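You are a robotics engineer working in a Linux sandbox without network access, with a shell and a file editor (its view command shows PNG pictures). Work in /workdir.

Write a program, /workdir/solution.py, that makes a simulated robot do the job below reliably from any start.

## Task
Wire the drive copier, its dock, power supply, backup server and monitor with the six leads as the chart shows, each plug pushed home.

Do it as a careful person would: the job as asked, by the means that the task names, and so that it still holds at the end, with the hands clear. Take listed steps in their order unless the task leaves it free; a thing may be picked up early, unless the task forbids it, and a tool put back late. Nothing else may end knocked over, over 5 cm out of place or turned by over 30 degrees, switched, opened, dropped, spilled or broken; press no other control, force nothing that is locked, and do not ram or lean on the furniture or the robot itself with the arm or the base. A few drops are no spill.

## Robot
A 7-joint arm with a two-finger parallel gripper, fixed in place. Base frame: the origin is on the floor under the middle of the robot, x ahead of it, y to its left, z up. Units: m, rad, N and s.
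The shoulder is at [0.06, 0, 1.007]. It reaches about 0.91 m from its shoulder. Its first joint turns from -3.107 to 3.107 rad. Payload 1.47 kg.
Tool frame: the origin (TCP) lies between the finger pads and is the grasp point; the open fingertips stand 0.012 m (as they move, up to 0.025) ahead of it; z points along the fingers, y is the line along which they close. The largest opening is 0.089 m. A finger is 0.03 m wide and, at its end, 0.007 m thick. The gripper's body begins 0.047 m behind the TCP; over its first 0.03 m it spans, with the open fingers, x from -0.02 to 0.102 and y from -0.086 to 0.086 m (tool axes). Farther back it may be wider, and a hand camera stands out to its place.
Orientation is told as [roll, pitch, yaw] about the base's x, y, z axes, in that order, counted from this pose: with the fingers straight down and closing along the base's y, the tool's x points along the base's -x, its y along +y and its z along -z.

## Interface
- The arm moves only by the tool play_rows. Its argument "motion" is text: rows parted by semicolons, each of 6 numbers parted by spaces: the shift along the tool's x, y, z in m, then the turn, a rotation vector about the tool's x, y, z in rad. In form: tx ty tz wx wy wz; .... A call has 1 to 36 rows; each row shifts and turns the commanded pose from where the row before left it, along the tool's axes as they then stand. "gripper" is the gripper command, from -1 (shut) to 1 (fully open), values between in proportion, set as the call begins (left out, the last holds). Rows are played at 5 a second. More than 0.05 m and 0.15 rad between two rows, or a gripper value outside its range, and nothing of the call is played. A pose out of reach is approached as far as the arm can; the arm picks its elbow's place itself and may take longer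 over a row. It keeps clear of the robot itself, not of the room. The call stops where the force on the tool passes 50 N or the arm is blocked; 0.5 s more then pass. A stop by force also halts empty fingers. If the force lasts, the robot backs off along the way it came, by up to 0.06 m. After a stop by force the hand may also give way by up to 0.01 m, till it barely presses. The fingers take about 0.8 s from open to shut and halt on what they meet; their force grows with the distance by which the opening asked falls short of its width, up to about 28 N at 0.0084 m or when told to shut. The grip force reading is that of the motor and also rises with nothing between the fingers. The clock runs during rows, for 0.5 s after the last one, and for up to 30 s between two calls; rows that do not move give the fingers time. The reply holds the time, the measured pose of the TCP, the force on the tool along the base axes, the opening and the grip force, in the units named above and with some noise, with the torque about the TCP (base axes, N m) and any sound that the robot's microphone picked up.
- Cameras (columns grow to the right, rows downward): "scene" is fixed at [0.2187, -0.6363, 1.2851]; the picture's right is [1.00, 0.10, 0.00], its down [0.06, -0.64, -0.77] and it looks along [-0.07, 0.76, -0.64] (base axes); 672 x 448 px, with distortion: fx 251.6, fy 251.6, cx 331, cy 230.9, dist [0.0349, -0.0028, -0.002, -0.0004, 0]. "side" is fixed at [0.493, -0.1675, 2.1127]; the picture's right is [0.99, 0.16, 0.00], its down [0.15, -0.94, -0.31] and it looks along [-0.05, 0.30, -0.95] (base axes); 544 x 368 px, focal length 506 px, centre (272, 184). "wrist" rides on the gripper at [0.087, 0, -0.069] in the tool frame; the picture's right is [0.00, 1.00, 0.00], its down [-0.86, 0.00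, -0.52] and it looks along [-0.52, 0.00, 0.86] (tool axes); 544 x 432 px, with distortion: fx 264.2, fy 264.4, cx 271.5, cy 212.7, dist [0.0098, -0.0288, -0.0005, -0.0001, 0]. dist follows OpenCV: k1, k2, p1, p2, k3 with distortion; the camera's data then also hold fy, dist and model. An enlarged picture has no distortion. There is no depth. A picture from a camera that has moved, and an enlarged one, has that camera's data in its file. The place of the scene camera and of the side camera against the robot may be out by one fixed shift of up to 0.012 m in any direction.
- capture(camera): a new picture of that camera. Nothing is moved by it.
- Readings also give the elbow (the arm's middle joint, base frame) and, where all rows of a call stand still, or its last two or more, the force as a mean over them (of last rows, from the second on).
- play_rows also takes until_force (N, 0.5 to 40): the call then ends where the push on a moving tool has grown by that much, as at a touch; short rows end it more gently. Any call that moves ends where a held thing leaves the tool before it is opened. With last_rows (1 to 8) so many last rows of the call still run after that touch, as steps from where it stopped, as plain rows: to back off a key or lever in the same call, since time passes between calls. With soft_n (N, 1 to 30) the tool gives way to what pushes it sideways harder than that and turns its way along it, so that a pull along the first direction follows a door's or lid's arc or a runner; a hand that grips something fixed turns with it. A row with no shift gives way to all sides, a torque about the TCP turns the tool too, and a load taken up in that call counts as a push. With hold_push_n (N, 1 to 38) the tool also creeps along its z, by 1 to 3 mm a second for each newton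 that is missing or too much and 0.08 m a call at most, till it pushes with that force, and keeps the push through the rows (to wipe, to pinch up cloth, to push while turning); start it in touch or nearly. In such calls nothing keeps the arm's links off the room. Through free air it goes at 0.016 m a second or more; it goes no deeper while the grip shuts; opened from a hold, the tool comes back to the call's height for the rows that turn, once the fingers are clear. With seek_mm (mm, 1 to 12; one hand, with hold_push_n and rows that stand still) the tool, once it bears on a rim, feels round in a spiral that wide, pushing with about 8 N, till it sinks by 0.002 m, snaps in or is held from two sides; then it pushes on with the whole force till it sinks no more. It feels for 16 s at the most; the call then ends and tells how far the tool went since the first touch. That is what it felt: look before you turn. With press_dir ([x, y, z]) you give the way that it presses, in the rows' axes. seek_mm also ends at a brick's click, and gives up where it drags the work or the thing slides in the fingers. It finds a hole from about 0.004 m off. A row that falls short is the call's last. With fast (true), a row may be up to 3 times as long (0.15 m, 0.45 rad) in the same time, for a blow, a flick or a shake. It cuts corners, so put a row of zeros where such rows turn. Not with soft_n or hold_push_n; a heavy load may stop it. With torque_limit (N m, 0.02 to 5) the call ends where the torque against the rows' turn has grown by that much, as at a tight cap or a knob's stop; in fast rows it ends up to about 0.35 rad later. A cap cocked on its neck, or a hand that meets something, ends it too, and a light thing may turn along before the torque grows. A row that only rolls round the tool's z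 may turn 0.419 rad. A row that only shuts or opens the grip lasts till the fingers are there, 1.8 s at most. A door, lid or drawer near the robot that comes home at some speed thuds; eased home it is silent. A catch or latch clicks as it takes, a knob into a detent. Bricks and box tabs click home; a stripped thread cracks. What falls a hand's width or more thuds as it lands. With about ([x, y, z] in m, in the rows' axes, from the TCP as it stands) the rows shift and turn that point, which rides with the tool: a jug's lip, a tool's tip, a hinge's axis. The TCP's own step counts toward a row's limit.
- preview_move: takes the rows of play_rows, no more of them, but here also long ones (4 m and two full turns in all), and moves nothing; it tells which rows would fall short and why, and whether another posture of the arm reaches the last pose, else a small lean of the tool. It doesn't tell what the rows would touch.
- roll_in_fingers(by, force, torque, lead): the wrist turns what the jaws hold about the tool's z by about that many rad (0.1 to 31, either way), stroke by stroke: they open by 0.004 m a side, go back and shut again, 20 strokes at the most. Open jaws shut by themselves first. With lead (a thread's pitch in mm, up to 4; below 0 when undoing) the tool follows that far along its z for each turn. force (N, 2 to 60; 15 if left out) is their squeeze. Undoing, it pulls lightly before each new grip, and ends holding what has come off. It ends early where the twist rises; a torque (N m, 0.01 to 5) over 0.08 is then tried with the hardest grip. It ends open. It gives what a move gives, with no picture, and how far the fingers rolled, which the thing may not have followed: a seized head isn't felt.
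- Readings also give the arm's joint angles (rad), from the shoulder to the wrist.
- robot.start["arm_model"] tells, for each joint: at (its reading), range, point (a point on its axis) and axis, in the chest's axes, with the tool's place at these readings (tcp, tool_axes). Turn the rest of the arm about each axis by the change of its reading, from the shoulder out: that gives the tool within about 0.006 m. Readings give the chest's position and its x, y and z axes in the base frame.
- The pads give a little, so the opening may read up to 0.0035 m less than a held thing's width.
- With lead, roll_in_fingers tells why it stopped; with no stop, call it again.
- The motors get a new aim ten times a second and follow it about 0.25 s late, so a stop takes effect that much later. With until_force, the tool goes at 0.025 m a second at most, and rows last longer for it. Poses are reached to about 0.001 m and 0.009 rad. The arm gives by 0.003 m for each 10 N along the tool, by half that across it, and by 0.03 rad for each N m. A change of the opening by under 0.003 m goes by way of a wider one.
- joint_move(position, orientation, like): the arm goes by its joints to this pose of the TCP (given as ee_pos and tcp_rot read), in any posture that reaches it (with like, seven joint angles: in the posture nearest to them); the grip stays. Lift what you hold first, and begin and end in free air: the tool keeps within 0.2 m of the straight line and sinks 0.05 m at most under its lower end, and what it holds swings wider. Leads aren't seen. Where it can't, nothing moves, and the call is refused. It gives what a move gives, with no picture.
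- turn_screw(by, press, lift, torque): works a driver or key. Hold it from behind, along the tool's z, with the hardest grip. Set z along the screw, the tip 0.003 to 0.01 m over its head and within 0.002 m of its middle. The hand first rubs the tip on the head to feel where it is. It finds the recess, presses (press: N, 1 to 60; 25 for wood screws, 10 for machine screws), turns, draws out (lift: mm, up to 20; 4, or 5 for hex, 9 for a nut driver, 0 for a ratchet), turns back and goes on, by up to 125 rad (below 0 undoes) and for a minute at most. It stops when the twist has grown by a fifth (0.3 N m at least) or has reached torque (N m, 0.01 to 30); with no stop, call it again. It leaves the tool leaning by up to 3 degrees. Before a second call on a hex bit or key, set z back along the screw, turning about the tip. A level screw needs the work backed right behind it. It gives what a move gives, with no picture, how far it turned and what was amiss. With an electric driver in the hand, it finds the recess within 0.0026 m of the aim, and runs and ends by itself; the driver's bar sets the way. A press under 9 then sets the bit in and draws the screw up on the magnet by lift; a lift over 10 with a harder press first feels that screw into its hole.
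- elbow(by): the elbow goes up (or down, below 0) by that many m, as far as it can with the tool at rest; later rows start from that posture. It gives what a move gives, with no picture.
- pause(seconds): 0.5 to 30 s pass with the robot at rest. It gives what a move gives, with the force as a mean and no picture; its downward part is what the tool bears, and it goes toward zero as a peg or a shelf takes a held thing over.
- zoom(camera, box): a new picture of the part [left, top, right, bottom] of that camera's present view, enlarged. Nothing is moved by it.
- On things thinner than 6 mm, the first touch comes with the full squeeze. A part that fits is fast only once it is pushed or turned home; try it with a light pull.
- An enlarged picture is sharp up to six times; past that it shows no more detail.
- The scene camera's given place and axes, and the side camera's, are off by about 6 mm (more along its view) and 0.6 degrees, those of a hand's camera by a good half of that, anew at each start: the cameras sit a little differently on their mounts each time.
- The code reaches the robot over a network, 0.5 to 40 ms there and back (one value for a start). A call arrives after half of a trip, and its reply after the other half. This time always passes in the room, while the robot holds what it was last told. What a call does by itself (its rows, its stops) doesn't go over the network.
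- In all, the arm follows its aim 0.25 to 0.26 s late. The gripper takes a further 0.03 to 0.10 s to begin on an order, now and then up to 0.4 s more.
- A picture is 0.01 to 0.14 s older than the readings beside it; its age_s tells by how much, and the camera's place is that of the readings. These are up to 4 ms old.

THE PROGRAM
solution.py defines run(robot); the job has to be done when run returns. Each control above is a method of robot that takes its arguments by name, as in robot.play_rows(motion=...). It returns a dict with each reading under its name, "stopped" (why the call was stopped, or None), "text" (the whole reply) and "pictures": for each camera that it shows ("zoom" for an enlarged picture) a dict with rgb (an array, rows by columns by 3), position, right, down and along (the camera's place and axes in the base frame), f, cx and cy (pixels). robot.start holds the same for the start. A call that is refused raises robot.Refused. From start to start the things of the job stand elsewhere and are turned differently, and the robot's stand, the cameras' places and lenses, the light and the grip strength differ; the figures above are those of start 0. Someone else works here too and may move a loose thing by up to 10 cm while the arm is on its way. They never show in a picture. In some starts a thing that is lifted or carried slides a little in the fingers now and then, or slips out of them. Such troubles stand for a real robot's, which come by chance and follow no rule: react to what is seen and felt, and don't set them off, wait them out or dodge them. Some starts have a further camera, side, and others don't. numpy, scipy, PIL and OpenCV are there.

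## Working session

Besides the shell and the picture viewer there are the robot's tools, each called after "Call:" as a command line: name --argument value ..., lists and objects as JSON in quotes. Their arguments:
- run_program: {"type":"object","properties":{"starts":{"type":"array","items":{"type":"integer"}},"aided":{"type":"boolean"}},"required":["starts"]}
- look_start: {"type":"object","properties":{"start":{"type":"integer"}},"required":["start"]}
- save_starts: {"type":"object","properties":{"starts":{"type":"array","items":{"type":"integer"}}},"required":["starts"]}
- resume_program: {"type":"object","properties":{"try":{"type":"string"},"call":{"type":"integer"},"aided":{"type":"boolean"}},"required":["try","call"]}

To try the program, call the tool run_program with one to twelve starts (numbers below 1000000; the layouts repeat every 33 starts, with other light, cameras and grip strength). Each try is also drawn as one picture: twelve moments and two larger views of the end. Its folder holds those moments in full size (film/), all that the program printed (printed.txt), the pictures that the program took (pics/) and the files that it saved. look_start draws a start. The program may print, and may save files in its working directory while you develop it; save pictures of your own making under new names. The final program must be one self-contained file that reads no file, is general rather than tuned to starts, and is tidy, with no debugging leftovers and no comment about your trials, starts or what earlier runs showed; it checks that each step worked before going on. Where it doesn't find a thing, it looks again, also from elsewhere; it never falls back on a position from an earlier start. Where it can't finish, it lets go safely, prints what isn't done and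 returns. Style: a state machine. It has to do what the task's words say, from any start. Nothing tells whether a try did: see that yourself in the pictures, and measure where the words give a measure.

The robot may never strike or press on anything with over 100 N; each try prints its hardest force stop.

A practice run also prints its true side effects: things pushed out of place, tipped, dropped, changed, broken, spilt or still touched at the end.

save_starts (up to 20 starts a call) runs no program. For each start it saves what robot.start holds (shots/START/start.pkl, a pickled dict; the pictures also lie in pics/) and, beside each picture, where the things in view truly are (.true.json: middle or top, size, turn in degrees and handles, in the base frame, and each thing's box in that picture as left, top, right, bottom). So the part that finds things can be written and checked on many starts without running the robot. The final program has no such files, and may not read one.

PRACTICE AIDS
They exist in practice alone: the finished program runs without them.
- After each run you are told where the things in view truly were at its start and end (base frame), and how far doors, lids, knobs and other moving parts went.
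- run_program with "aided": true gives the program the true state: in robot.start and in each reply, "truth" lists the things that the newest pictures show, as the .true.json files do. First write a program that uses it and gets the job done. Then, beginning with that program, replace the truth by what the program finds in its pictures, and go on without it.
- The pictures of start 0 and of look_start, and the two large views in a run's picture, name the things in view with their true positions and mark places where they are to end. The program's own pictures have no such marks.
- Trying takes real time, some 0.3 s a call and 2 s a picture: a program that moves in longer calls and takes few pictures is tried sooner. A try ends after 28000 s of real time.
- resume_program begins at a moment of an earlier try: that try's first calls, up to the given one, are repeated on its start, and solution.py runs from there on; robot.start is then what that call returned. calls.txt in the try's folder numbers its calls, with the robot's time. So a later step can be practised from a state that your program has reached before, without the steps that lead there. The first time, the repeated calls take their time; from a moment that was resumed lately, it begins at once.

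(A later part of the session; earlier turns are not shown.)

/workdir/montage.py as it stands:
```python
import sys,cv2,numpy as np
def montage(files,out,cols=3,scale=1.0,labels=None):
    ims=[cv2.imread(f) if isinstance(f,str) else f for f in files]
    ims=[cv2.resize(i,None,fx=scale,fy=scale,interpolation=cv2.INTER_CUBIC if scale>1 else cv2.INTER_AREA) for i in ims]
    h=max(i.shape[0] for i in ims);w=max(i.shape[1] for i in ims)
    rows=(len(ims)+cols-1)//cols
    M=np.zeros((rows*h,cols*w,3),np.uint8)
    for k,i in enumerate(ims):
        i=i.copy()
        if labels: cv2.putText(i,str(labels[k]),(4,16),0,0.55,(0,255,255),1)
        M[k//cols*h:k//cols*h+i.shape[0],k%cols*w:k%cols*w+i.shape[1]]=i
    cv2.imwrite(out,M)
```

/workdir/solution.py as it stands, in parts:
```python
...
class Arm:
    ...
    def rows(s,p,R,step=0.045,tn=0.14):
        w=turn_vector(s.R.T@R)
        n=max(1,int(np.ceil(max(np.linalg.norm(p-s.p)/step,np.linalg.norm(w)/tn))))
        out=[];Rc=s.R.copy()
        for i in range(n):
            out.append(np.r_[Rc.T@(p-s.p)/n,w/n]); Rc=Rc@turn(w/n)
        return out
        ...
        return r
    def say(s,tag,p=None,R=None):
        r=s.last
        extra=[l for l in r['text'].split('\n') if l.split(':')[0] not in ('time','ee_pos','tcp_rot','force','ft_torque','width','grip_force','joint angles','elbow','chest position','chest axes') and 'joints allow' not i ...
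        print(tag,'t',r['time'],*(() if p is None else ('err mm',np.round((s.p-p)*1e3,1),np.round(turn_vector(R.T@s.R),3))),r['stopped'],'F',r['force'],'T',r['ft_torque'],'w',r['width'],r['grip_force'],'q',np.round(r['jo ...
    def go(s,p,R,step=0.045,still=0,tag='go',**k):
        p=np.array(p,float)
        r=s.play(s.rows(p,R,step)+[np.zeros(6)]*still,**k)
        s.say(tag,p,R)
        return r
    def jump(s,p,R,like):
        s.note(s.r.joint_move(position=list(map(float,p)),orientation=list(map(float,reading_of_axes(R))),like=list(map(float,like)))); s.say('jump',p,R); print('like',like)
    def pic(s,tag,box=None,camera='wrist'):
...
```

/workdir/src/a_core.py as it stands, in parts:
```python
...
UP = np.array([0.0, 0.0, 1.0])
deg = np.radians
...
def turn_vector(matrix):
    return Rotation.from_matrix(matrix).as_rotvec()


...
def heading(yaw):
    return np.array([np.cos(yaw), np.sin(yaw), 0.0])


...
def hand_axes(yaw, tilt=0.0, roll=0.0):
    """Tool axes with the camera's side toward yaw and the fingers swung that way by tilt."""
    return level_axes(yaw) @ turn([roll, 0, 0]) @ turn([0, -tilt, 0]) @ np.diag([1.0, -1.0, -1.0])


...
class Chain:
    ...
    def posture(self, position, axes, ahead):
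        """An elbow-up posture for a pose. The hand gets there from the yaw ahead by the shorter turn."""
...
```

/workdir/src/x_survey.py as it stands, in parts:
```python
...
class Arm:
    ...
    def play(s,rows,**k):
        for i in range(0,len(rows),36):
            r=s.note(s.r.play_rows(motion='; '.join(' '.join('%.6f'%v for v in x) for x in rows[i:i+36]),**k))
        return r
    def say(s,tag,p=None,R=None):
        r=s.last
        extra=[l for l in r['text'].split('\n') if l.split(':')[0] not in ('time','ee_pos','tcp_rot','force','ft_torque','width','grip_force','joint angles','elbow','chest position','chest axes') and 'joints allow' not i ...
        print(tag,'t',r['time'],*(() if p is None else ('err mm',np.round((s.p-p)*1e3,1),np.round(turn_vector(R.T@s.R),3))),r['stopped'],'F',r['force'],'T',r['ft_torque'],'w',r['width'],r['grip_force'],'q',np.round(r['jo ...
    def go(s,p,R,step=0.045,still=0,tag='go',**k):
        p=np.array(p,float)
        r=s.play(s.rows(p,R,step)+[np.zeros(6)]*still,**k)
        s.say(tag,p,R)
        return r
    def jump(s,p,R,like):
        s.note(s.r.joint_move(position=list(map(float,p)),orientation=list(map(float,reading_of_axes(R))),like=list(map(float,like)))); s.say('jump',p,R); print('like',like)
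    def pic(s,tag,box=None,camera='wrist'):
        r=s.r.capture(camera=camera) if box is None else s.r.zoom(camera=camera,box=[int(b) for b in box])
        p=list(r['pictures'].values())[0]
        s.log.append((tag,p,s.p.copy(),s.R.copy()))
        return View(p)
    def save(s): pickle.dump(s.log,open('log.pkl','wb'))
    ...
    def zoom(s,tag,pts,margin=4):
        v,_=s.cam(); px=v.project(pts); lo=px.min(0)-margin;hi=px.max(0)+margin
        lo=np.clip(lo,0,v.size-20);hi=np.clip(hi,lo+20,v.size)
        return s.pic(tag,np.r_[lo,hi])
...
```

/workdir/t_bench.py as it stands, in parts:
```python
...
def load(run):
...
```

View /workdir/v/a.png

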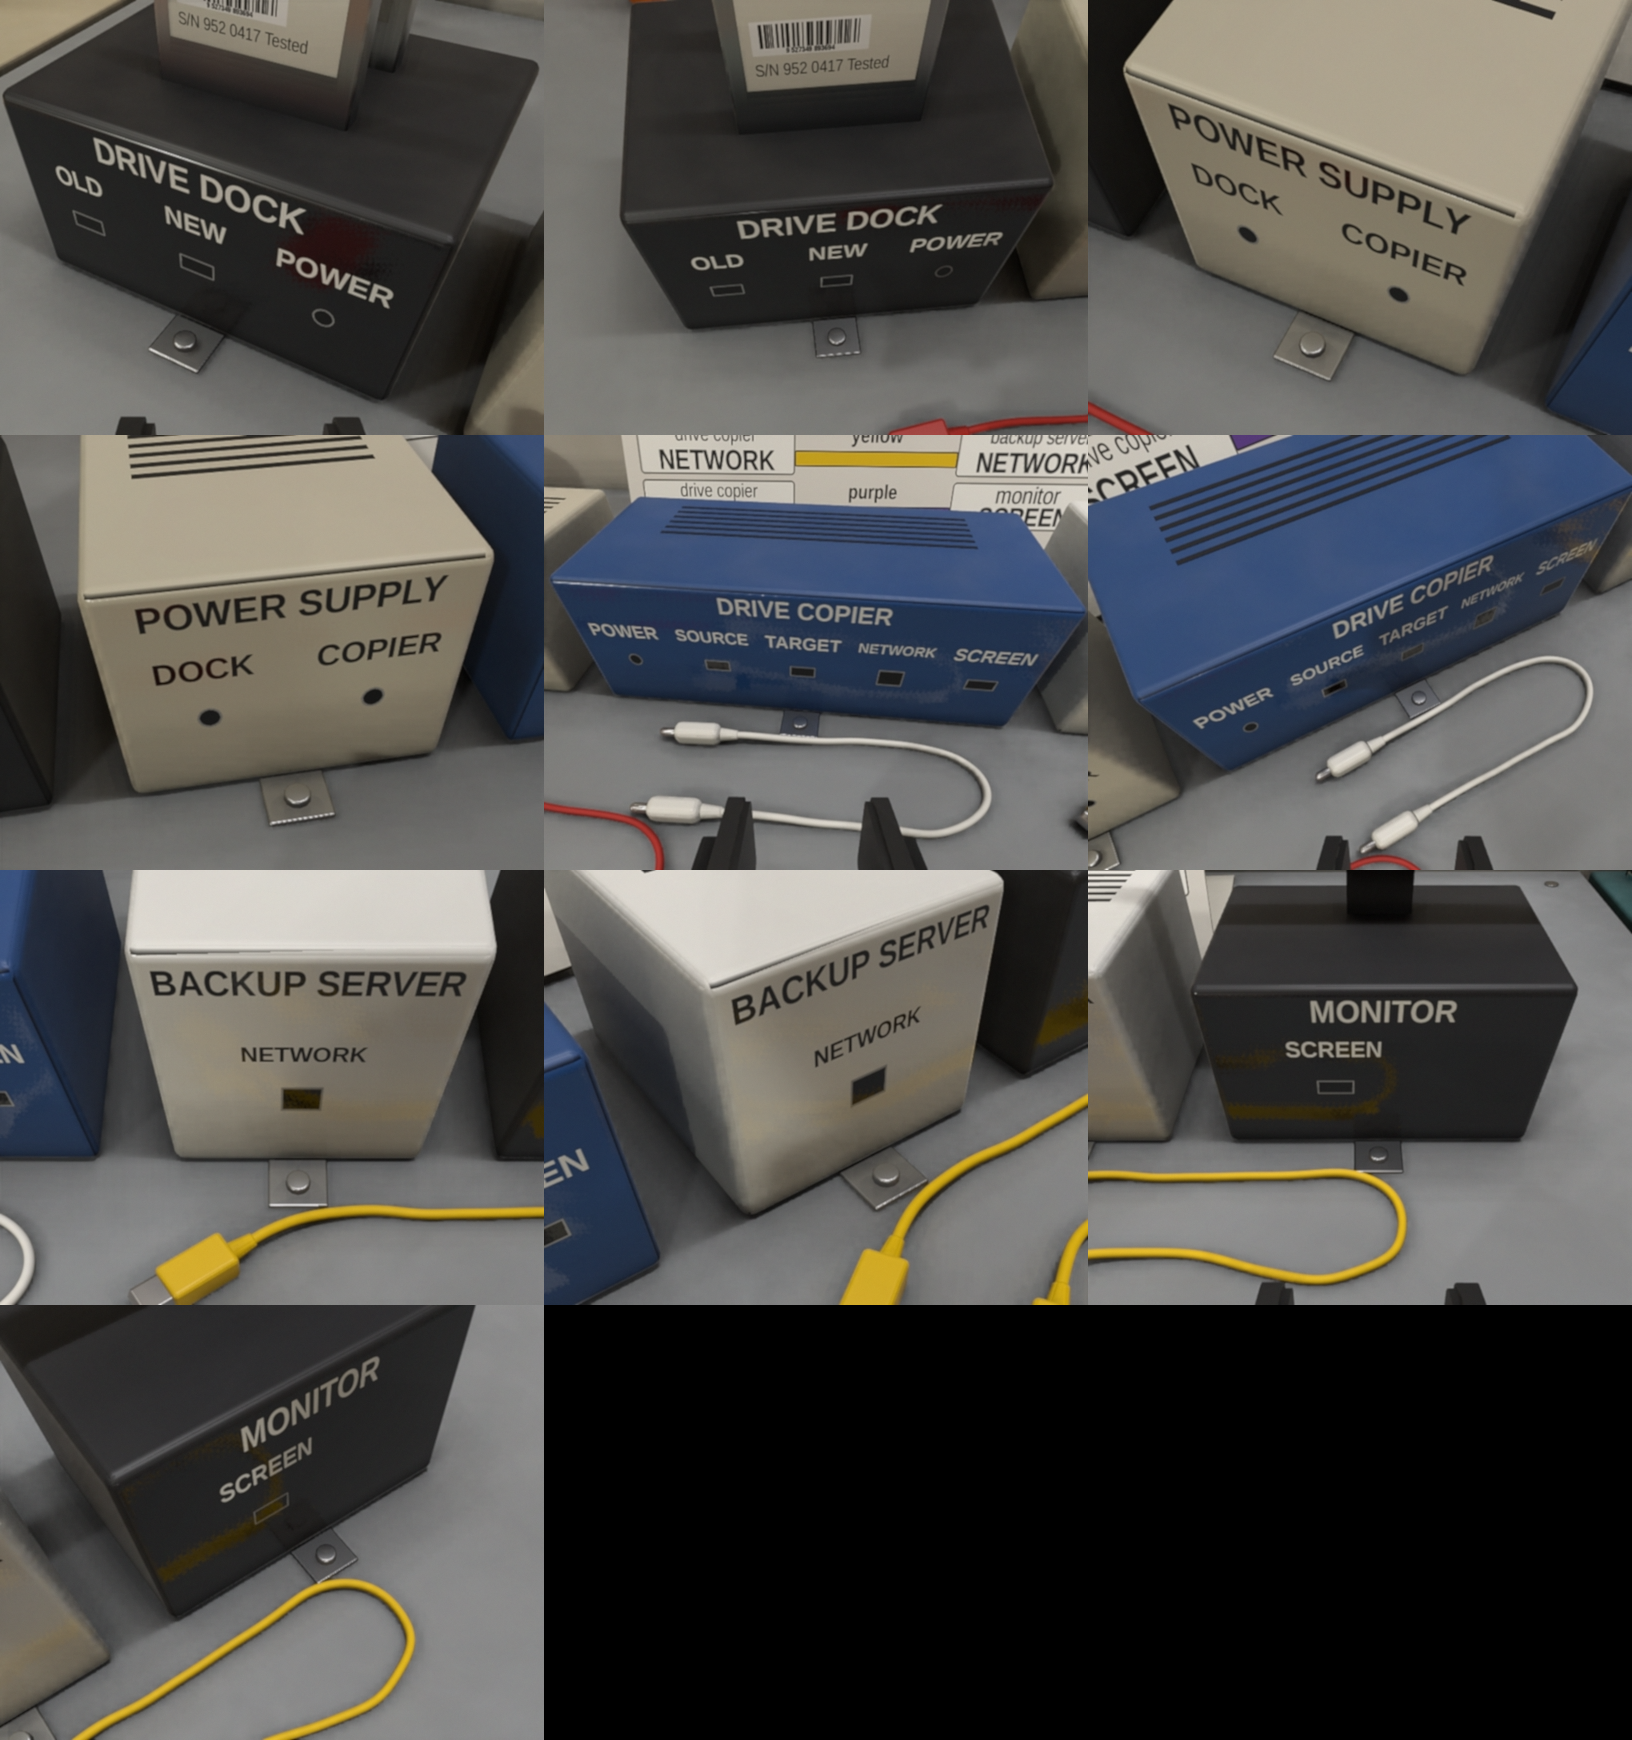

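```bash
cd /workdir; export OMP_NUM_THREADS=1 OPENBLAS_NUM_THREADS=1; cat > /tmp/q.py <<'E'
exec(open('t_bench.py').read().split("if __name__")[0])
import cProfile,pstats
pr=cProfile.Profile();pr.enable()
devs,m,L=load('006_start0')
pr.disable();pstats.Stats(pr).sort_stats('cumtime').print_stats(14)
for d in devs: print(d.name,d.foot,np.degrees(d.yaw))
E
python3 /tmp/q.py | cut -c1-220; cat runs/006_start0/pics/006_zoom.json; cat runs/006_start0/pics/003_wrist.json
```

```text
copier 0.01 [0.6074 0.3542 0.748 ] 44.5 | supply 0.39 [0.4549 0.5059 0.7507] 45.6 | server 0.47 [0.7503 0.2025 0.7547] 45.6 | dock 0.36 [0.3371 0.6212 0.7523] 45.6 | monitor 0.43 [0.8621 0.0931 0.7531] 45.6 | 
mount [-3.6576  1.9589  7.9098 -6.7711  1.8984 -1.265 ] z 0.743971181016167 {'copier': [0.31, 0.23, 0.21, 0.22, 0.14, 0.24, 0.2, 0.2, 0.05, 0.12], 'supply': [0.16, 0.13, 0.24, 0.19], 'server': [0.12, 0.15], 'dock': [0.08
         1344292 function calls (1344168 primitive calls) in 54.453 seconds

   Ordered by: cumulative time
   List reduced from 366 to 14 due to restriction <14>

   ncalls  tottime  percall  cumtime  percall filename:lineno(function)
        1    0.001    0.001   54.453   54.453 <string>:5(load)
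        5    0.119    0.024   52.318   10.464 <string>:235(search_front)
     1352    0.557    0.000   49.455    0.037 <string>:219(socket_score)
    15080    0.332    0.000   48.538    0.003 <string>:225(band)
    15080   47.976    0.003   47.976    0.003 {filter2D}
     1048    0.021    0.000    2.785    0.003 <string>:203(patch)
        4    0.001    0.000    2.122    0.530 <string>:304(adjust)
     1048    0.036    0.000    1.724    0.002 <string>:99(sample)
    45409    1.322    0.000    1.322    0.000 {method 'reduce' of 'numpy.ufunc' objects}
      870    0.069    0.000    1.203    0.001 <string>:319(residuals)


copier [0.6028 0.3551 0.744 ] 44.89261245035643
supply [0.4509 0.5069 0.744 ] 44.91152256709691
server [0.7516 0.2064 0.744 ] 45.01636233659862
dock [0.3342 0.6236 0.744 ] 44.952158792637825
monitor [0.8612 0.0967 0.744 ] 45.16906388360933
{"position": [0.31, 0.4818, 0.9114], "right": [0.9647, -0.2631, -0.0018], "down": [-0.2118, -0.7729, -0.5981], "along": [0.156, 0.5775, -0.8014], "f": 512.6, "cx": 224.9, "cy": 364.1, "age_s": 0.044}{"position": [0.4762, 0.2573, 1.1202], "right": [0.528, -0.8492, 0.0025], "down": [-0.8475, -0.5271, -0.0625], "along": [0.0543, 0.0309, -0.9981], "f": 264.2, "cx": 271.5, "cy": 212.7, "fy": 264.4, "dist": [0.0098, -0.0288, -0.0005, -0.0001, 0], "model": "radial", "age_s": 0.014}
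```

```bash
cd /workdir; python3 - <<'E'
s=open('src/x_survey.py').read()
open('src/x_arm.py','w').write(s.split('COPIER=')[0])
E
cat > src/x_e1.py <<'E'
def run(robot):
    A=Arm(robot)
    th=deg(30); yaw=deg(144); c=np.array([0.306,0.549,0.7455]); h=heading(yaw)
    R=hand_axes(yaw,th)
    corner=np.array([-0.015,0,0.0245])
    front=c+0.0125*h
    low=front-0.028*h; low[2]=0.7415
    p=low-R@corner
    A.jump(p+0.06*UP,R,A.chain.posture(p+0.06*UP,R,deg(45))); A.go(p+0.03*UP,R,still=2,gripper=-0.2)
    box=lambda q,r=0.035: np.array([q+r*np.array([a,b,0]) for a in(-1,1) for b in(-1,1)])
    A.pic('above'); A.zoom('above',box(c,0.03))
    A.go(p-0.004*UP,R,step=0.005,until_force=4,tag='touch')
    print('touch z',A.p[2]-p[2])
    A.go(np.r_[p[:2],A.p[2]+0.0015],R,still=2)
    A.zoom('down',box(c,0.03))
    A.play([np.zeros(6)]*5,gripper=-1);A.say('shut')
    A.zoom('held',box(c,0.03))
    cl=A.R.T@(c-A.p); print('in hand',cl)
    A.go(A.p+0.05*UP,R,step=0.02,still=2)
    A.zoom('lifted',box(A.p+A.R@cl,0.03))
    S=np.array([0.3342,0.6236,0.774])-0.05*heading(deg(-45)); n=heading(deg(45))
    R2=hand_axes(deg(45),th)
    p2=S-(0.0235+0.012)*n-R2@cl
    A.go(p2+0.03*UP-0.02*n,R2,step=0.02,still=1)
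    A.go(p2,R2,step=0.02,still=2); A.go(p2,R2,still=2)
    A.pic('front');A.zoom('front',box(S-0.015*n,0.03))
    A.pic('side',camera='side')
    for k in range(5):
        A.go(A.p+0.006*n,R2,step=0.002,until_force=10,tag='in'); print('depth',(A.p-p2)@n-0.012)
        if A.last['stopped']: break
    A.zoom('in',box(S-0.015*n,0.03))
    A.save()
E
cat src/a_core.py src/x_arm.py src/x_e1.py > solution.py
```

```text
(no output)
```

Call:
run_program --starts '[0]'

```text
start 0: the program ran to its end; ended at 22 s after 23 calls; force stops 0; side effects: none; picture: runs/007_start0/film.png
truly, at the start (base frame, m): red lead middle [0.399, 0.411, 0.742]; red plug middle [0.275, 0.507, 0.745], turned 54.0 degrees; red plug middle [0.306, 0.549, 0.745], turned 54.0 degrees; green lead middle [0.256, 0.407, 0.742]; green plug middle [0.125, 0.501, 0.745], turned 45.0 degrees; green plug middle [0.162, 0.538, 0.745], turned 45.0 degrees; white lead middle [0.596, 0.291, 0.743]; white plug middle [0.505, 0.338, 0.746], turned 48.0 degrees; white plug middle [0.54, 0.377, 0.746], turned 48.0 degrees; black lead middle [0.549, 0.138, 0.745]; black plug middle [0.473, 0.131, 0.746], turned 58.0 degrees; black plug middle [0.501, 0.175, 0.746], turned 58.0 degrees; yellow lead middle [0.776, 0.113, 0.743]; yellow plug middle [0.676, 0.146, 0.746], turned 79.0 degrees; yellow plug middle [0.686, 0.197, 0.746], turned 79.0 degrees; purple lead middle [0.618, -0.024, 0.743]
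truly, at the end (base frame, m): red lead middle [0.399, 0.411, 0.742]; red plug middle [0.275, 0.507, 0.745], turned 54.0 degrees; red plug middle [0.306, 0.549, 0.745], turned 54.0 degrees; green lead middle [0.256, 0.407, 0.742]; green plug middle [0.125, 0.501, 0.745], turned 45.0 degrees; green plug middle [0.162, 0.538, 0.745], turned 45.0 degrees; white lead middle [0.596, 0.291, 0.743]; white plug middle [0.505, 0.338, 0.746], turned 48.0 degrees; white plug middle [0.54, 0.377, 0.746], turned 48.0 degrees; black lead middle [0.549, 0.138, 0.745]; black plug middle [0.473, 0.131, 0.746], turned 58.0 degrees; black plug middle [0.501, 0.175, 0.746], turned 58.0 degrees; yellow lead middle [0.776, 0.113, 0.743]; yellow plug middle [0.676, 0.146, 0.746], turned 79.0 degrees; yellow plug middle [0.686, 0.197, 0.746], turned 79.0 degrees; purple lead middle [0.618, -0.024, 0.743]
 as much as was asked; the commanded pose now lies on the row's line, as far along as the tool got"]
touch z 0.008782377607281178
go t 6.2 err mm [-0.3  0.3  1.4] [ 0.009  0.    -0.003] None F [-1.5, -0.7, 0.5] T [0.02, -0.07, -0.01] w 0.036 0.1 q [ 0.77  0.7   0.24  1.69  0.51  0.84 -1.92] ['mean force: [-0.75, -1.0, 1.14]']
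shut t 8.2 None F [-0.6, 0.4, -0.1] T [0.03, -0.01, 0.0] w 0.0 22.5 q [ 0.77  0.7   0.24  1.69  0.51  0.84 -1.92] ['mean force: [-0.15, 0.08, 0.01]']
in hand [-0.0058  0.0003  0.0387]
go t 9.7 err mm [ 0.9  0.2 -0.6] [0.    0.    0.005] None F [-0.2, 0.0, 1.5] T [-0.03, 0.02, -0.01] w 0.0 22.6 q [ 0.76  0.6   0.25  1.69  0.49  0.91 -1.86] ['mean force: [0.0, 0.04, 0.2]']
go t 13.2 err mm [ 0.3 -0.9  0.3] [ 0.001  0.001 -0.002] None F [0.5, -0.2, 1.0] T [-0.01, -0.02, 0.01] w 0.0 22.7 q [ 2.06  0.68 -0.78  1.94  0.46  0.28  0.3 ] []
go t 14.6 err mm [-0.8  0.3 -0.1] [ 0.002  0.001 -0.004] None F [0.7, 0.7, -0.4] T [-0.02, -0.04, 0.0] w 0.0 23.1 q [ 1.95  0.76 -0.69  1.86  0.49  0.25  0.27] ['mean force: [0.09, 0.23, -0.24]']
go t 15.7 err mm [ 0.4  0.2 -0.2] [-0.003  0.001  0.005] None F [0.8, 0.3, 0.2] T [-0.02, 0.0, -0.01] w 0.0 22.8 q [ 1.96  0.77 -0.7   1.86  0.49  0.26  0.28] ['mean force: [0.12, -0.15, 0.4]']
in t 17.1 err mm [ 0.1 -0.   0.3] [-0.     0.001 -0.003] None F [0.5, 0.1, -0.2] T [-0.01, -0.01, 0.01] w 0.0 23.3 q [ 1.93  0.78 -0.68  1.83  0.48  0.26  0.27] []
depth -0.005609534024674095
in t 18.4 err mm [ 0.6  0.1 -0.2] [-0.001  0.001 -0.002] None F [-0.1, -0.2, 0.8] T [0.01, 0.01, -0.03] w 0.0 22.1 q [ 1.91  0.79 -0.68  1.81  0.48  0.27  0.27] []
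depth 0.0008251376841235253
in t 19.8 err mm [-0.5  0.3  0.3] [ 0.005 -0.005 -0.   ] None F [-0.2, 0.3, 0.3] T [-0.03, 0.0, 0.0] w 0.0 23.0 q [ 1.89  0.79 -0.66  1.78  0.49  0.29  0.26] []
depth 0.0066234132898532055
in t 21.1 err mm [-0.5  0.4  0.2] [-0.005  0.002  0.005] None F [0.4, 0.3, 0.5] T [0.01, 0.01, 0.01] w 0.0 22.9 q [ 1.89  0.81 -0.67  1.76  0.48  0.3   0.28] []
depth 0.01249239957370157
in t 22.4 err mm [-3.  -4.1 -0.5] [ 0.001 -0.001 -0.002] stopped in row 4: the force on the tool changed by as much as was asked; the commanded pose now lies on the row's line, as far along as the tool got F [0.0, -0.6, 0.0] T [-0.01, 0.0, -0.03] w 0.0 23.0 q [ 1.88  0.81 -0.66  1.76  0.48  0.29  0.26] ["stopped in row 4: the force on the tool changed by as much as was asked; the commanded pose now lies on the row's line, as far along as the tool got"]
depth 0.013411638389244057
```

```bash
cd /workdir; head -5 runs/007_start0/printed.txt | cut -c1-420; cat > m.py <<'E'
import sys,glob
from montage import montage
run=sys.argv[1]; cols=int(sys.argv[2]) if len(sys.argv)>2 else 3
f=[x for x in sorted(glob.glob(f'runs/{run}/pics/*.png')) if '/000_' not in x]
if len(sys.argv)>3: f=eval('f['+sys.argv[3]+']')
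montage(f,'v/a.png',cols,float(sys.argv[4]) if len(sys.argv)>4 else 0.8,[x.split('/')[-1][:-4] for x in f])
E
python3 m.py 007_start0 3
```

```text
jump t 2.1 err mm [0.9 0.3 0.2] [ 0.001 -0.001  0.003] None F [0.2, 0.2, -0.2] T [-0.03, 0.03, -0.01] w 0.0889 0.1 q [ 0.78  0.6   0.22  1.69  0.51  0.92 -1.87] []
like [ 0.7634  0.6034  0.2434  1.696   0.4982  0.9078 -1.8699]
go t 3.3 err mm [-1.3 -0.  -0.3] [-0.003  0.    -0.001] None F [-0.2, 0.4, 0.2] T [0.01, 0.02, -0.01] w 0.0359 0.1 q [ 0.78  0.65  0.24  1.71  0.52  0.85 -1.91] ['mean force: [-0.14, 0.07, -0.18]']
touch t 5.1 err mm [-0.6 -0.  12.8] [-0.006 -0.002 -0.001] stopped in row 6: the force on the tool changed by as much as was asked; the commanded pose now lies on the row's line, as far along as the tool got F [-1.4, -2.4, -0.2] T [0.07, -0.04, -0.06] w 0.0356 0.1 q [ 0.77  0.69  0.24  1.71  0.52  0.81 -1.93] ["stopped in row 6: the force on the tool changed by as much as was asked; the commanded pose now lies on the
touch z 0.008782377607281178
```

View /workdir/v/a.png

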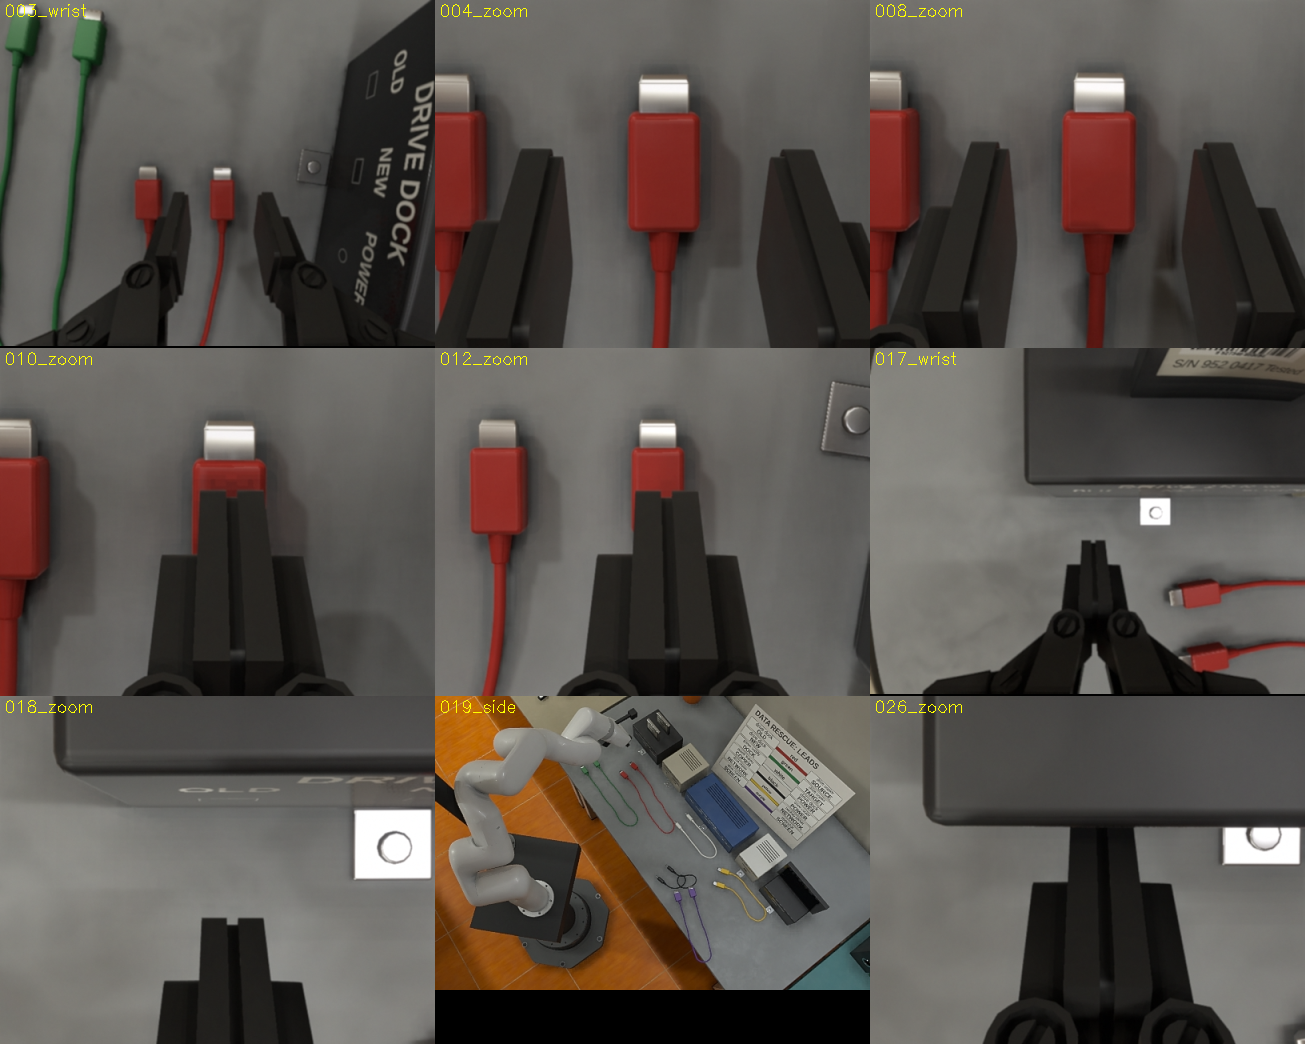

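```bash
cd /workdir; python3 - <<'E'
s=open('src/x_arm.py').read()
a=s.index("    def say(");b=s.index("    def go(")
s=s[:a]+'''    def say(s,tag,p=None,R=None):
        r=s.last
        extra=[l for l in r['text'].split('\\n') if l.split(':')[0] not in ('time','ee_pos','tcp_rot','force','ft_torque','width','grip_force','joint angles','elbow','chest position','chest axes') and 'joints allow' not in l and 'changed by as much' not in l]
        s.out(tag,'t',r['time'],*(() if p is None else ('err',np.round((s.p-p)*1e3,1),np.round(turn_vector(R.T@s.R),3))),'STOP' if r['stopped'] else '','F',r['force'],'T',r['ft_torque'],'w',r['width'],r['grip_force'],extra or '')
    def out(s,*a):
        with open('dev.txt','a') as f: print(*a,file=f)
'''+s[b:]
s=s.replace("; print('like',like)","")
open('src/x_arm.py','w').write(s)
E
sed -i 's/c=np.array(\[0.306,0.549,0.7455\])/c=np.array([0.275,0.507,0.7455])/; s/print(/A.out(/g' src/x_e1.py
cat src/a_core.py src/x_arm.py src/x_e1.py > solution.py
```

```text
(no output)
```

Call:
run_program --starts '[0]'

```text
start 0: the program ran to its end; ended at 20 s after 21 calls; force stops 0; side effects: dr red lead a is still touched; picture: runs/008_start0/film.png
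truly, at the start (base frame, m): red lead middle [0.399, 0.411, 0.742]; red plug middle [0.275, 0.507, 0.745], turned 54.0 degrees; red plug middle [0.306, 0.549, 0.745], turned 54.0 degrees; green lead middle [0.256, 0.407, 0.742]; green plug middle [0.125, 0.501, 0.745], turned 45.0 degrees; green plug middle [0.162, 0.538, 0.745], turned 45.0 degrees; white lead middle [0.596, 0.291, 0.743]; white plug middle [0.505, 0.338, 0.746], turned 48.0 degrees; white plug middle [0.54, 0.377, 0.746], turned 48.0 degrees; black lead middle [0.549, 0.138, 0.745]; black plug middle [0.473, 0.131, 0.746], turned 58.0 degrees; black plug middle [0.501, 0.175, 0.746], turned 58.0 degrees; yellow lead middle [0.776, 0.113, 0.743]; yellow plug middle [0.676, 0.146, 0.746], turned 79.0 degrees; yellow plug middle [0.686, 0.197, 0.746], turned 79.0 degrees; purple lead middle [0.618, -0.024, 0.743]
truly, at the end (base frame, m): red lead middle [0.272, 0.468, 0.75]; red plug middle [0.281, 0.645, 0.773], turned -44.0 degrees; red plug middle [0.306, 0.55, 0.745], turned 59.0 degrees; green lead middle [0.256, 0.407, 0.742]; green plug middle [0.125, 0.501, 0.745], turned 45.0 degrees; green plug middle [0.162, 0.538, 0.745], turned 45.0 degrees; white lead middle [0.596, 0.291, 0.743]; white plug middle [0.505, 0.338, 0.746], turned 48.0 degrees; white plug middle [0.54, 0.377, 0.746], turned 48.0 degrees; black lead middle [0.549, 0.138, 0.745]; black plug middle [0.473, 0.131, 0.746], turned 58.0 degrees; black plug middle [0.501, 0.175, 0.746], turned 58.0 degrees; yellow lead middle [0.776, 0.113, 0.743]; yellow plug middle [0.676, 0.146, 0.746], turned 79.0 degrees; yellow plug middle [0.686, 0.197, 0.746], turned 79.0 degrees; purple lead middle [0.618, -0.024, 0.743]
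```

```bash
cd /workdir; cat runs/008_start0/dev.txt; python3 m.py 008_start0 3
```

```text
jump t 2.0 err [ 0.2  0.5 -0.6] [ 0.004 -0.001 -0.001]  F [0.1, 0.3, -0.2] T [-0.03, 0.02, -0.01] w 0.0889 0.1 
go t 3.1 err [-0.5 -0.   0.7] [-0.005  0.001 -0.003]  F [-0.2, 0.4, 0.2] T [0.01, 0.02, -0.01] w 0.0359 0.1 ['mean force: [-0.18, 0.08, -0.13]']
touch t 5.4 err [-0.1  0.5  2.6] [ 0.002 -0.004 -0.   ] STOP F [0.0, -0.7, 0.5] T [0.0, 0.0, 0.02] w 0.0359 0.0 
touch z -0.0014176223927188092
go t 6.5 err [-1.1 -0.8 -0.1] [-0.002  0.003  0.004]  F [-0.4, -0.9, -0.1] T [0.06, -0.02, -0.02] w 0.0359 0.0 ['mean force: [-0.05, -0.12, -0.11]']
shut t 8.4  F [0.0, 0.3, 0.0] T [0.03, -0.02, 0.03] w 0.0168 27.9 ['mean force: [0.18, 0.13, 0.3]']
in hand [-0.0001  0.0012  0.0288]
go t 10.0 err [ 0.7  0.1 -0.3] [-0.     0.003 -0.003]  F [1.0, 0.0, -0.3] T [0.01, 0.0, -0.03] w 0.0168 28.1 ['mean force: [-0.07, 0.44, 0.13]']
go t 13.4 err [ 0.9  0.2 -0.6] [-0.001  0.001 -0.003]  F [0.3, 0.6, 0.3] T [-0.01, 0.03, 0.0] w 0.017 28.0 
go t 14.7 err [-0.3 -0.5 -0. ] [-0.001  0.001 -0.003]  F [0.2, 0.7, 0.5] T [-0.01, -0.02, -0.04] w 0.017 27.9 ['mean force: [-0.07, 0.22, -0.32]']
go t 15.8 err [0.  0.8 0.8] [-0.002 -0.005  0.008]  F [-1.4, 0.8, 0.2] T [0.04, -0.02, 0.01] w 0.017 27.8 ['mean force: [0.09, 0.08, -0.28]']
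in t 17.2 err [-0.5 -0.8 -0.1] [-0.001  0.    -0.003]  F [0.2, 0.5, -0.1] T [-0.01, -0.01, -0.01] w 0.017 28.1 
depth -0.006370873520880644
in t 18.6 err [0.9 0.9 0.1] [-0.001  0.    -0.003]  F [0.0, -0.3, -0.4] T [0.03, 0.01, 0.01] w 0.017 27.4 
depth 0.0008416156472221322
in t 20.3 err [-4.3 -3.2 -1.2] [ 0.005 -0.011 -0.005] STOP F [-0.6, -1.2, 0.2] T [-0.01, -0.02, -0.01] w 0.017 27.9 
depth 0.0014780117502900328
```

View /workdir/v/a.png

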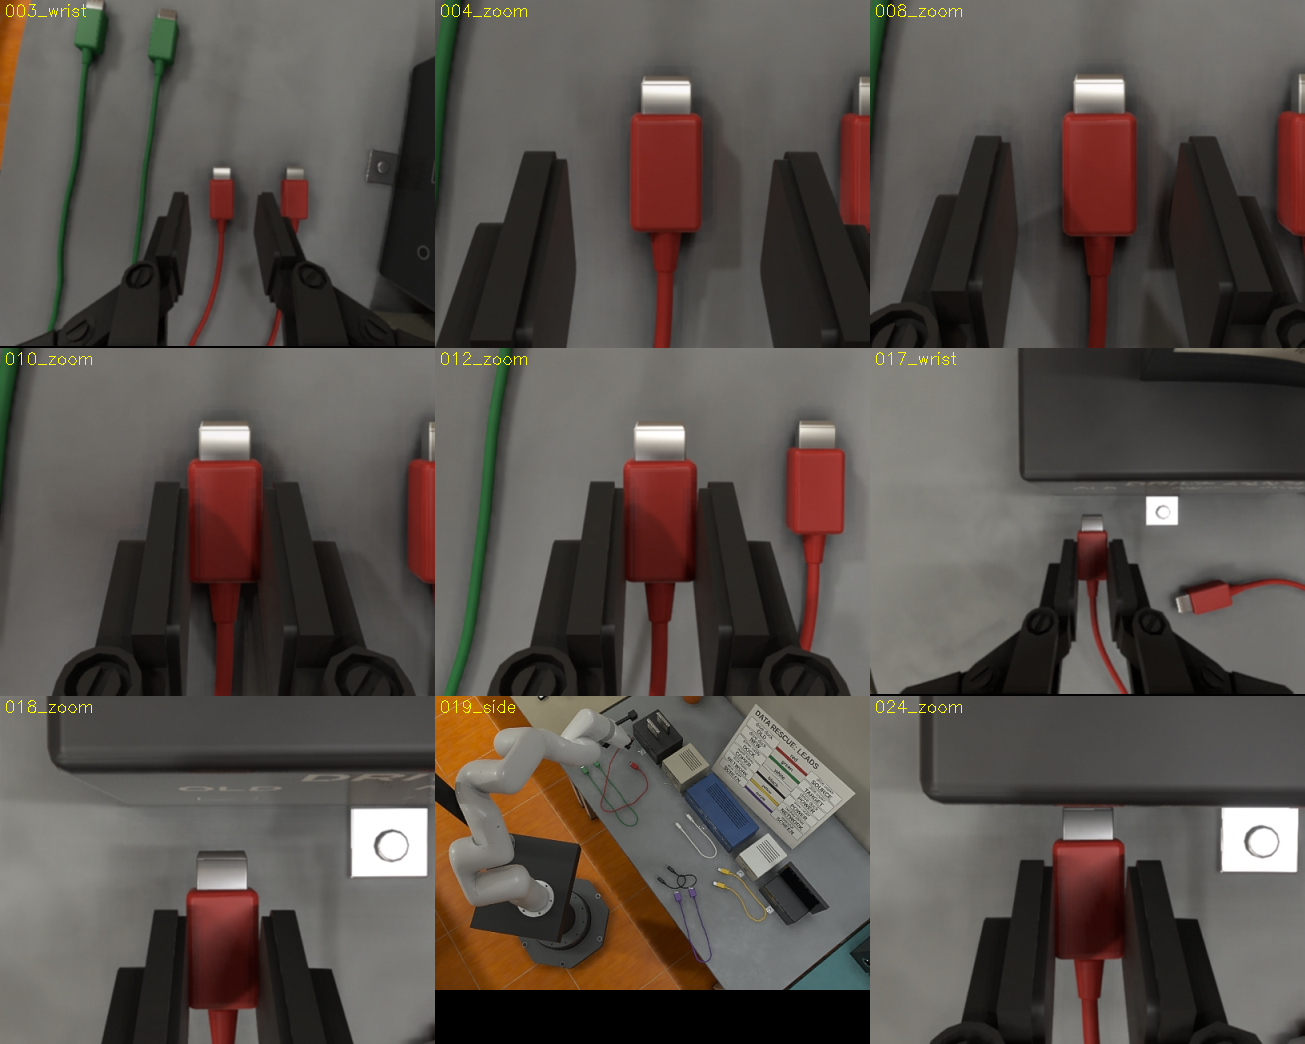

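```bash
cd /workdir; tail -8 runs/008_start0/calls.txt | cut -c1-200; cat > src/x_e2.py <<'E'
def run(robot):
    A=Arm(robot); th=deg(30)
    S=np.array([0.3342,0.6236,0.774])-0.05*heading(deg(-45)); n=heading(deg(45)); u=heading(deg(-45))
    cl=np.array([-0.0001,0,0.0288]); R=hand_axes(deg(45),th)
    def where(tag):
        tip=A.p+A.R@(cl+R.T@n*0.0235)-S
        A.say('%s u %.1f n %.1f z %.1f'%(tag,tip@u*1e3,tip@n*1e3,tip[2]*1e3))
    where('start')
    A.play([np.zeros(6)]*5,hold_push_n=15,seek_mm=5,press_dir=list(map(float,A.R.T@n)));where('seek')
    A.play([np.zeros(6)]*3);where('rest')
    A.pic('in')
    A.play([np.zeros(6)]*8,hold_push_n=25,press_dir=list(map(float,A.R.T@n)));where('push')
    A.pic('in')
    for k in range(8):
        A.play(A.rows(A.p-0.002*n,A.R)+[np.zeros(6)]*3);where('pull')
    A.pic('out')
E
cat src/a_core.py src/x_arm.py src/x_e2.py > solution.py
```

```text
14 15.8 s play_rows
15 15.8 s capture
16 15.9 s zoom
17 15.9 s capture
18 17.2 s play_rows
19 18.6 s play_rows
20 20.3 s play_rows
21 20.3 s zoom
```

Call:
resume_program --try "008_start0" --call 21

```text
start 0: the program ran to its end; ended at 41 s after 14 calls; force stops 0; side effects: dr red lead a is still touched; picture: runs/009_start0/film.png
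truly, at the start (base frame, m): red lead middle [0.399, 0.411, 0.742]; red plug middle [0.275, 0.507, 0.745], turned 54.0 degrees; red plug middle [0.306, 0.549, 0.745], turned 54.0 degrees; green lead middle [0.256, 0.407, 0.742]; green plug middle [0.125, 0.501, 0.745], turned 45.0 degrees; green plug middle [0.162, 0.538, 0.745], turned 45.0 degrees; white lead middle [0.596, 0.291, 0.743]; white plug middle [0.505, 0.338, 0.746], turned 48.0 degrees; white plug middle [0.54, 0.377, 0.746], turned 48.0 degrees; black lead middle [0.549, 0.138, 0.745]; black plug middle [0.473, 0.131, 0.746], turned 58.0 degrees; black plug middle [0.501, 0.175, 0.746], turned 58.0 degrees; yellow lead middle [0.776, 0.113, 0.743]; yellow plug middle [0.676, 0.146, 0.746], turned 79.0 degrees; yellow plug middle [0.686, 0.197, 0.746], turned 79.0 degrees; purple lead middle [0.618, -0.024, 0.743]
truly, at the end (base frame, m): red lead middle [0.273, 0.472, 0.749]; red plug middle [0.289, 0.649, 0.774], turned -45.0 degrees; red plug middle [0.306, 0.55, 0.745], turned 59.0 degrees; green lead middle [0.256, 0.407, 0.742]; green plug middle [0.125, 0.501, 0.745], turned 45.0 degrees; green plug middle [0.162, 0.538, 0.745], turned 45.0 degrees; white lead middle [0.596, 0.291, 0.743]; white plug middle [0.505, 0.338, 0.746], turned 48.0 degrees; white plug middle [0.54, 0.377, 0.746], turned 48.0 degrees; black lead middle [0.549, 0.138, 0.745]; black plug middle [0.473, 0.131, 0.746], turned 58.0 degrees; black plug middle [0.501, 0.175, 0.746], turned 58.0 degrees; yellow lead middle [0.776, 0.113, 0.743]; yellow plug middle [0.676, 0.146, 0.746], turned 79.0 degrees; yellow plug middle [0.686, 0.197, 0.746], turned 79.0 degrees; purple lead middle [0.618, -0.024, 0.743]
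```

```bash
cd /workdir; ls runs | tail -3; cat runs/009*/dev.txt
```

```text
007_start0
008_start0
009_start0
start u -2.6 n 1.1 z -1.1 t 20.3  F [-0.1, -1.3, 0.2] T [-0.04, 0.03, -0.01] w 0.0171 28.2 ['2.39 times; it has an f, cx and cy of its own']
seek u -0.1 n 9.8 z 0.1 t 27.3 STOP F [-0.3, -1.2, -1.6] T [-0.09, 0.04, 0.02] w 0.0166 27.8 ['mean force: [-5.52, -5.84, 0.99]', 'the tool went since the first touch: [0.0087, 0.0047, 0.002]', 'heard: snap', 'stopped in row 5: it sank and bears again, or is held from two sides; the commanded pose is now the measured one']
rest u -0.1 n 9.7 z 0.1 t 28.4  F [0.1, -0.7, -1.0] T [-0.02, 0.04, -0.01] w 0.0166 27.5 ['mean force: [-0.96, -1.0, -0.95]']
push u -0.8 n 10.8 z -2.5 t 30.6  F [-14.7, -20.2, 6.8] T [-0.38, 0.21, -0.09] w 0.0175 27.5 ['mean force: [-12.83, -18.41, 5.6]']
pull u -0.8 n 10.7 z -2.5 t 32.0  F [-11.1, -17.2, 4.9] T [-0.33, 0.16, -0.07] w 0.0175 28.5 ['mean force: [-11.66, -17.03, 5.04]']
pull u -0.8 n 10.8 z -2.4 t 33.3  F [-8.3, -13.1, 2.8] T [-0.29, 0.17, -0.06] w 0.0175 27.4 ['mean force: [-9.77, -13.51, 2.58]']
pull u -0.8 n 10.8 z -2.4 t 34.6  F [-7.9, -9.9, 1.5] T [-0.24, 0.18, -0.02] w 0.0175 28.3 ['mean force: [-7.63, -10.09, 1.1]']
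pull u -0.8 n 10.8 z -2.4 t 35.9  F [-4.7, -6.3, -0.3] T [-0.19, 0.1, 0.03] w 0.0175 28.0 ['mean force: [-4.77, -5.78, -0.36]']
pull u -0.7 n 10.7 z -2.3 t 37.3  F [-3.3, -1.7, -2.7] T [-0.08, 0.16, 0.01] w 0.0175 27.4 ['mean force: [-2.46, -0.56, -2.62]']
pull u -0.6 n 10.7 z -2.2 t 38.6  F [-0.4, 3.0, -5.1] T [-0.03, 0.09, 0.07] w 0.0175 27.8 ['mean force: [0.02, 2.92, -4.6]']
pull u -0.4 n 10.6 z -2.1 t 39.9  F [2.4, 5.6, -6.6] T [0.02, 0.1, 0.07] w 0.0175 27.7 ['mean force: [2.09, 5.83, -6.13]']
pull u -0.4 n 9.7 z -1.7 t 41.2  F [3.8, 8.8, -7.1] T [0.05, 0.05, 0.07] w 0.0165 27.6 ['mean force: [4.12, 8.37, -6.8]']
```

```bash
cd /workdir; ls runs/009_start0/film runs/009_start0/pics; python3 - <<'E'
import cv2
from montage import montage
a=cv2.imread('runs/008_start0/pics/019_side.png')[20:200,150:390]
import glob
f=sorted(glob.glob('runs/009_start0/pics/*wrist.png'))
montage([cv2.resize(a,None,fx=2.4,fy=2.4,interpolation=cv2.INTER_CUBIC)]+f[-3:],'v/a.png',2)
E
```

```text
runs/009_start0/film:
00_0s.png
01_5s.png
02_5s.png
03_13s.png
04_19s.png
05_19s.png
06_27s.png
07_27s.png
08_33s.png
09_39s.png
10_39s.png
11_41s.png

runs/009_start0/pics:
025_zoom.json
025_zoom.png
029_wrist.json
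029_wrist.png
031_wrist.json
031_wrist.png
042_wrist.json
042_wrist.png
```

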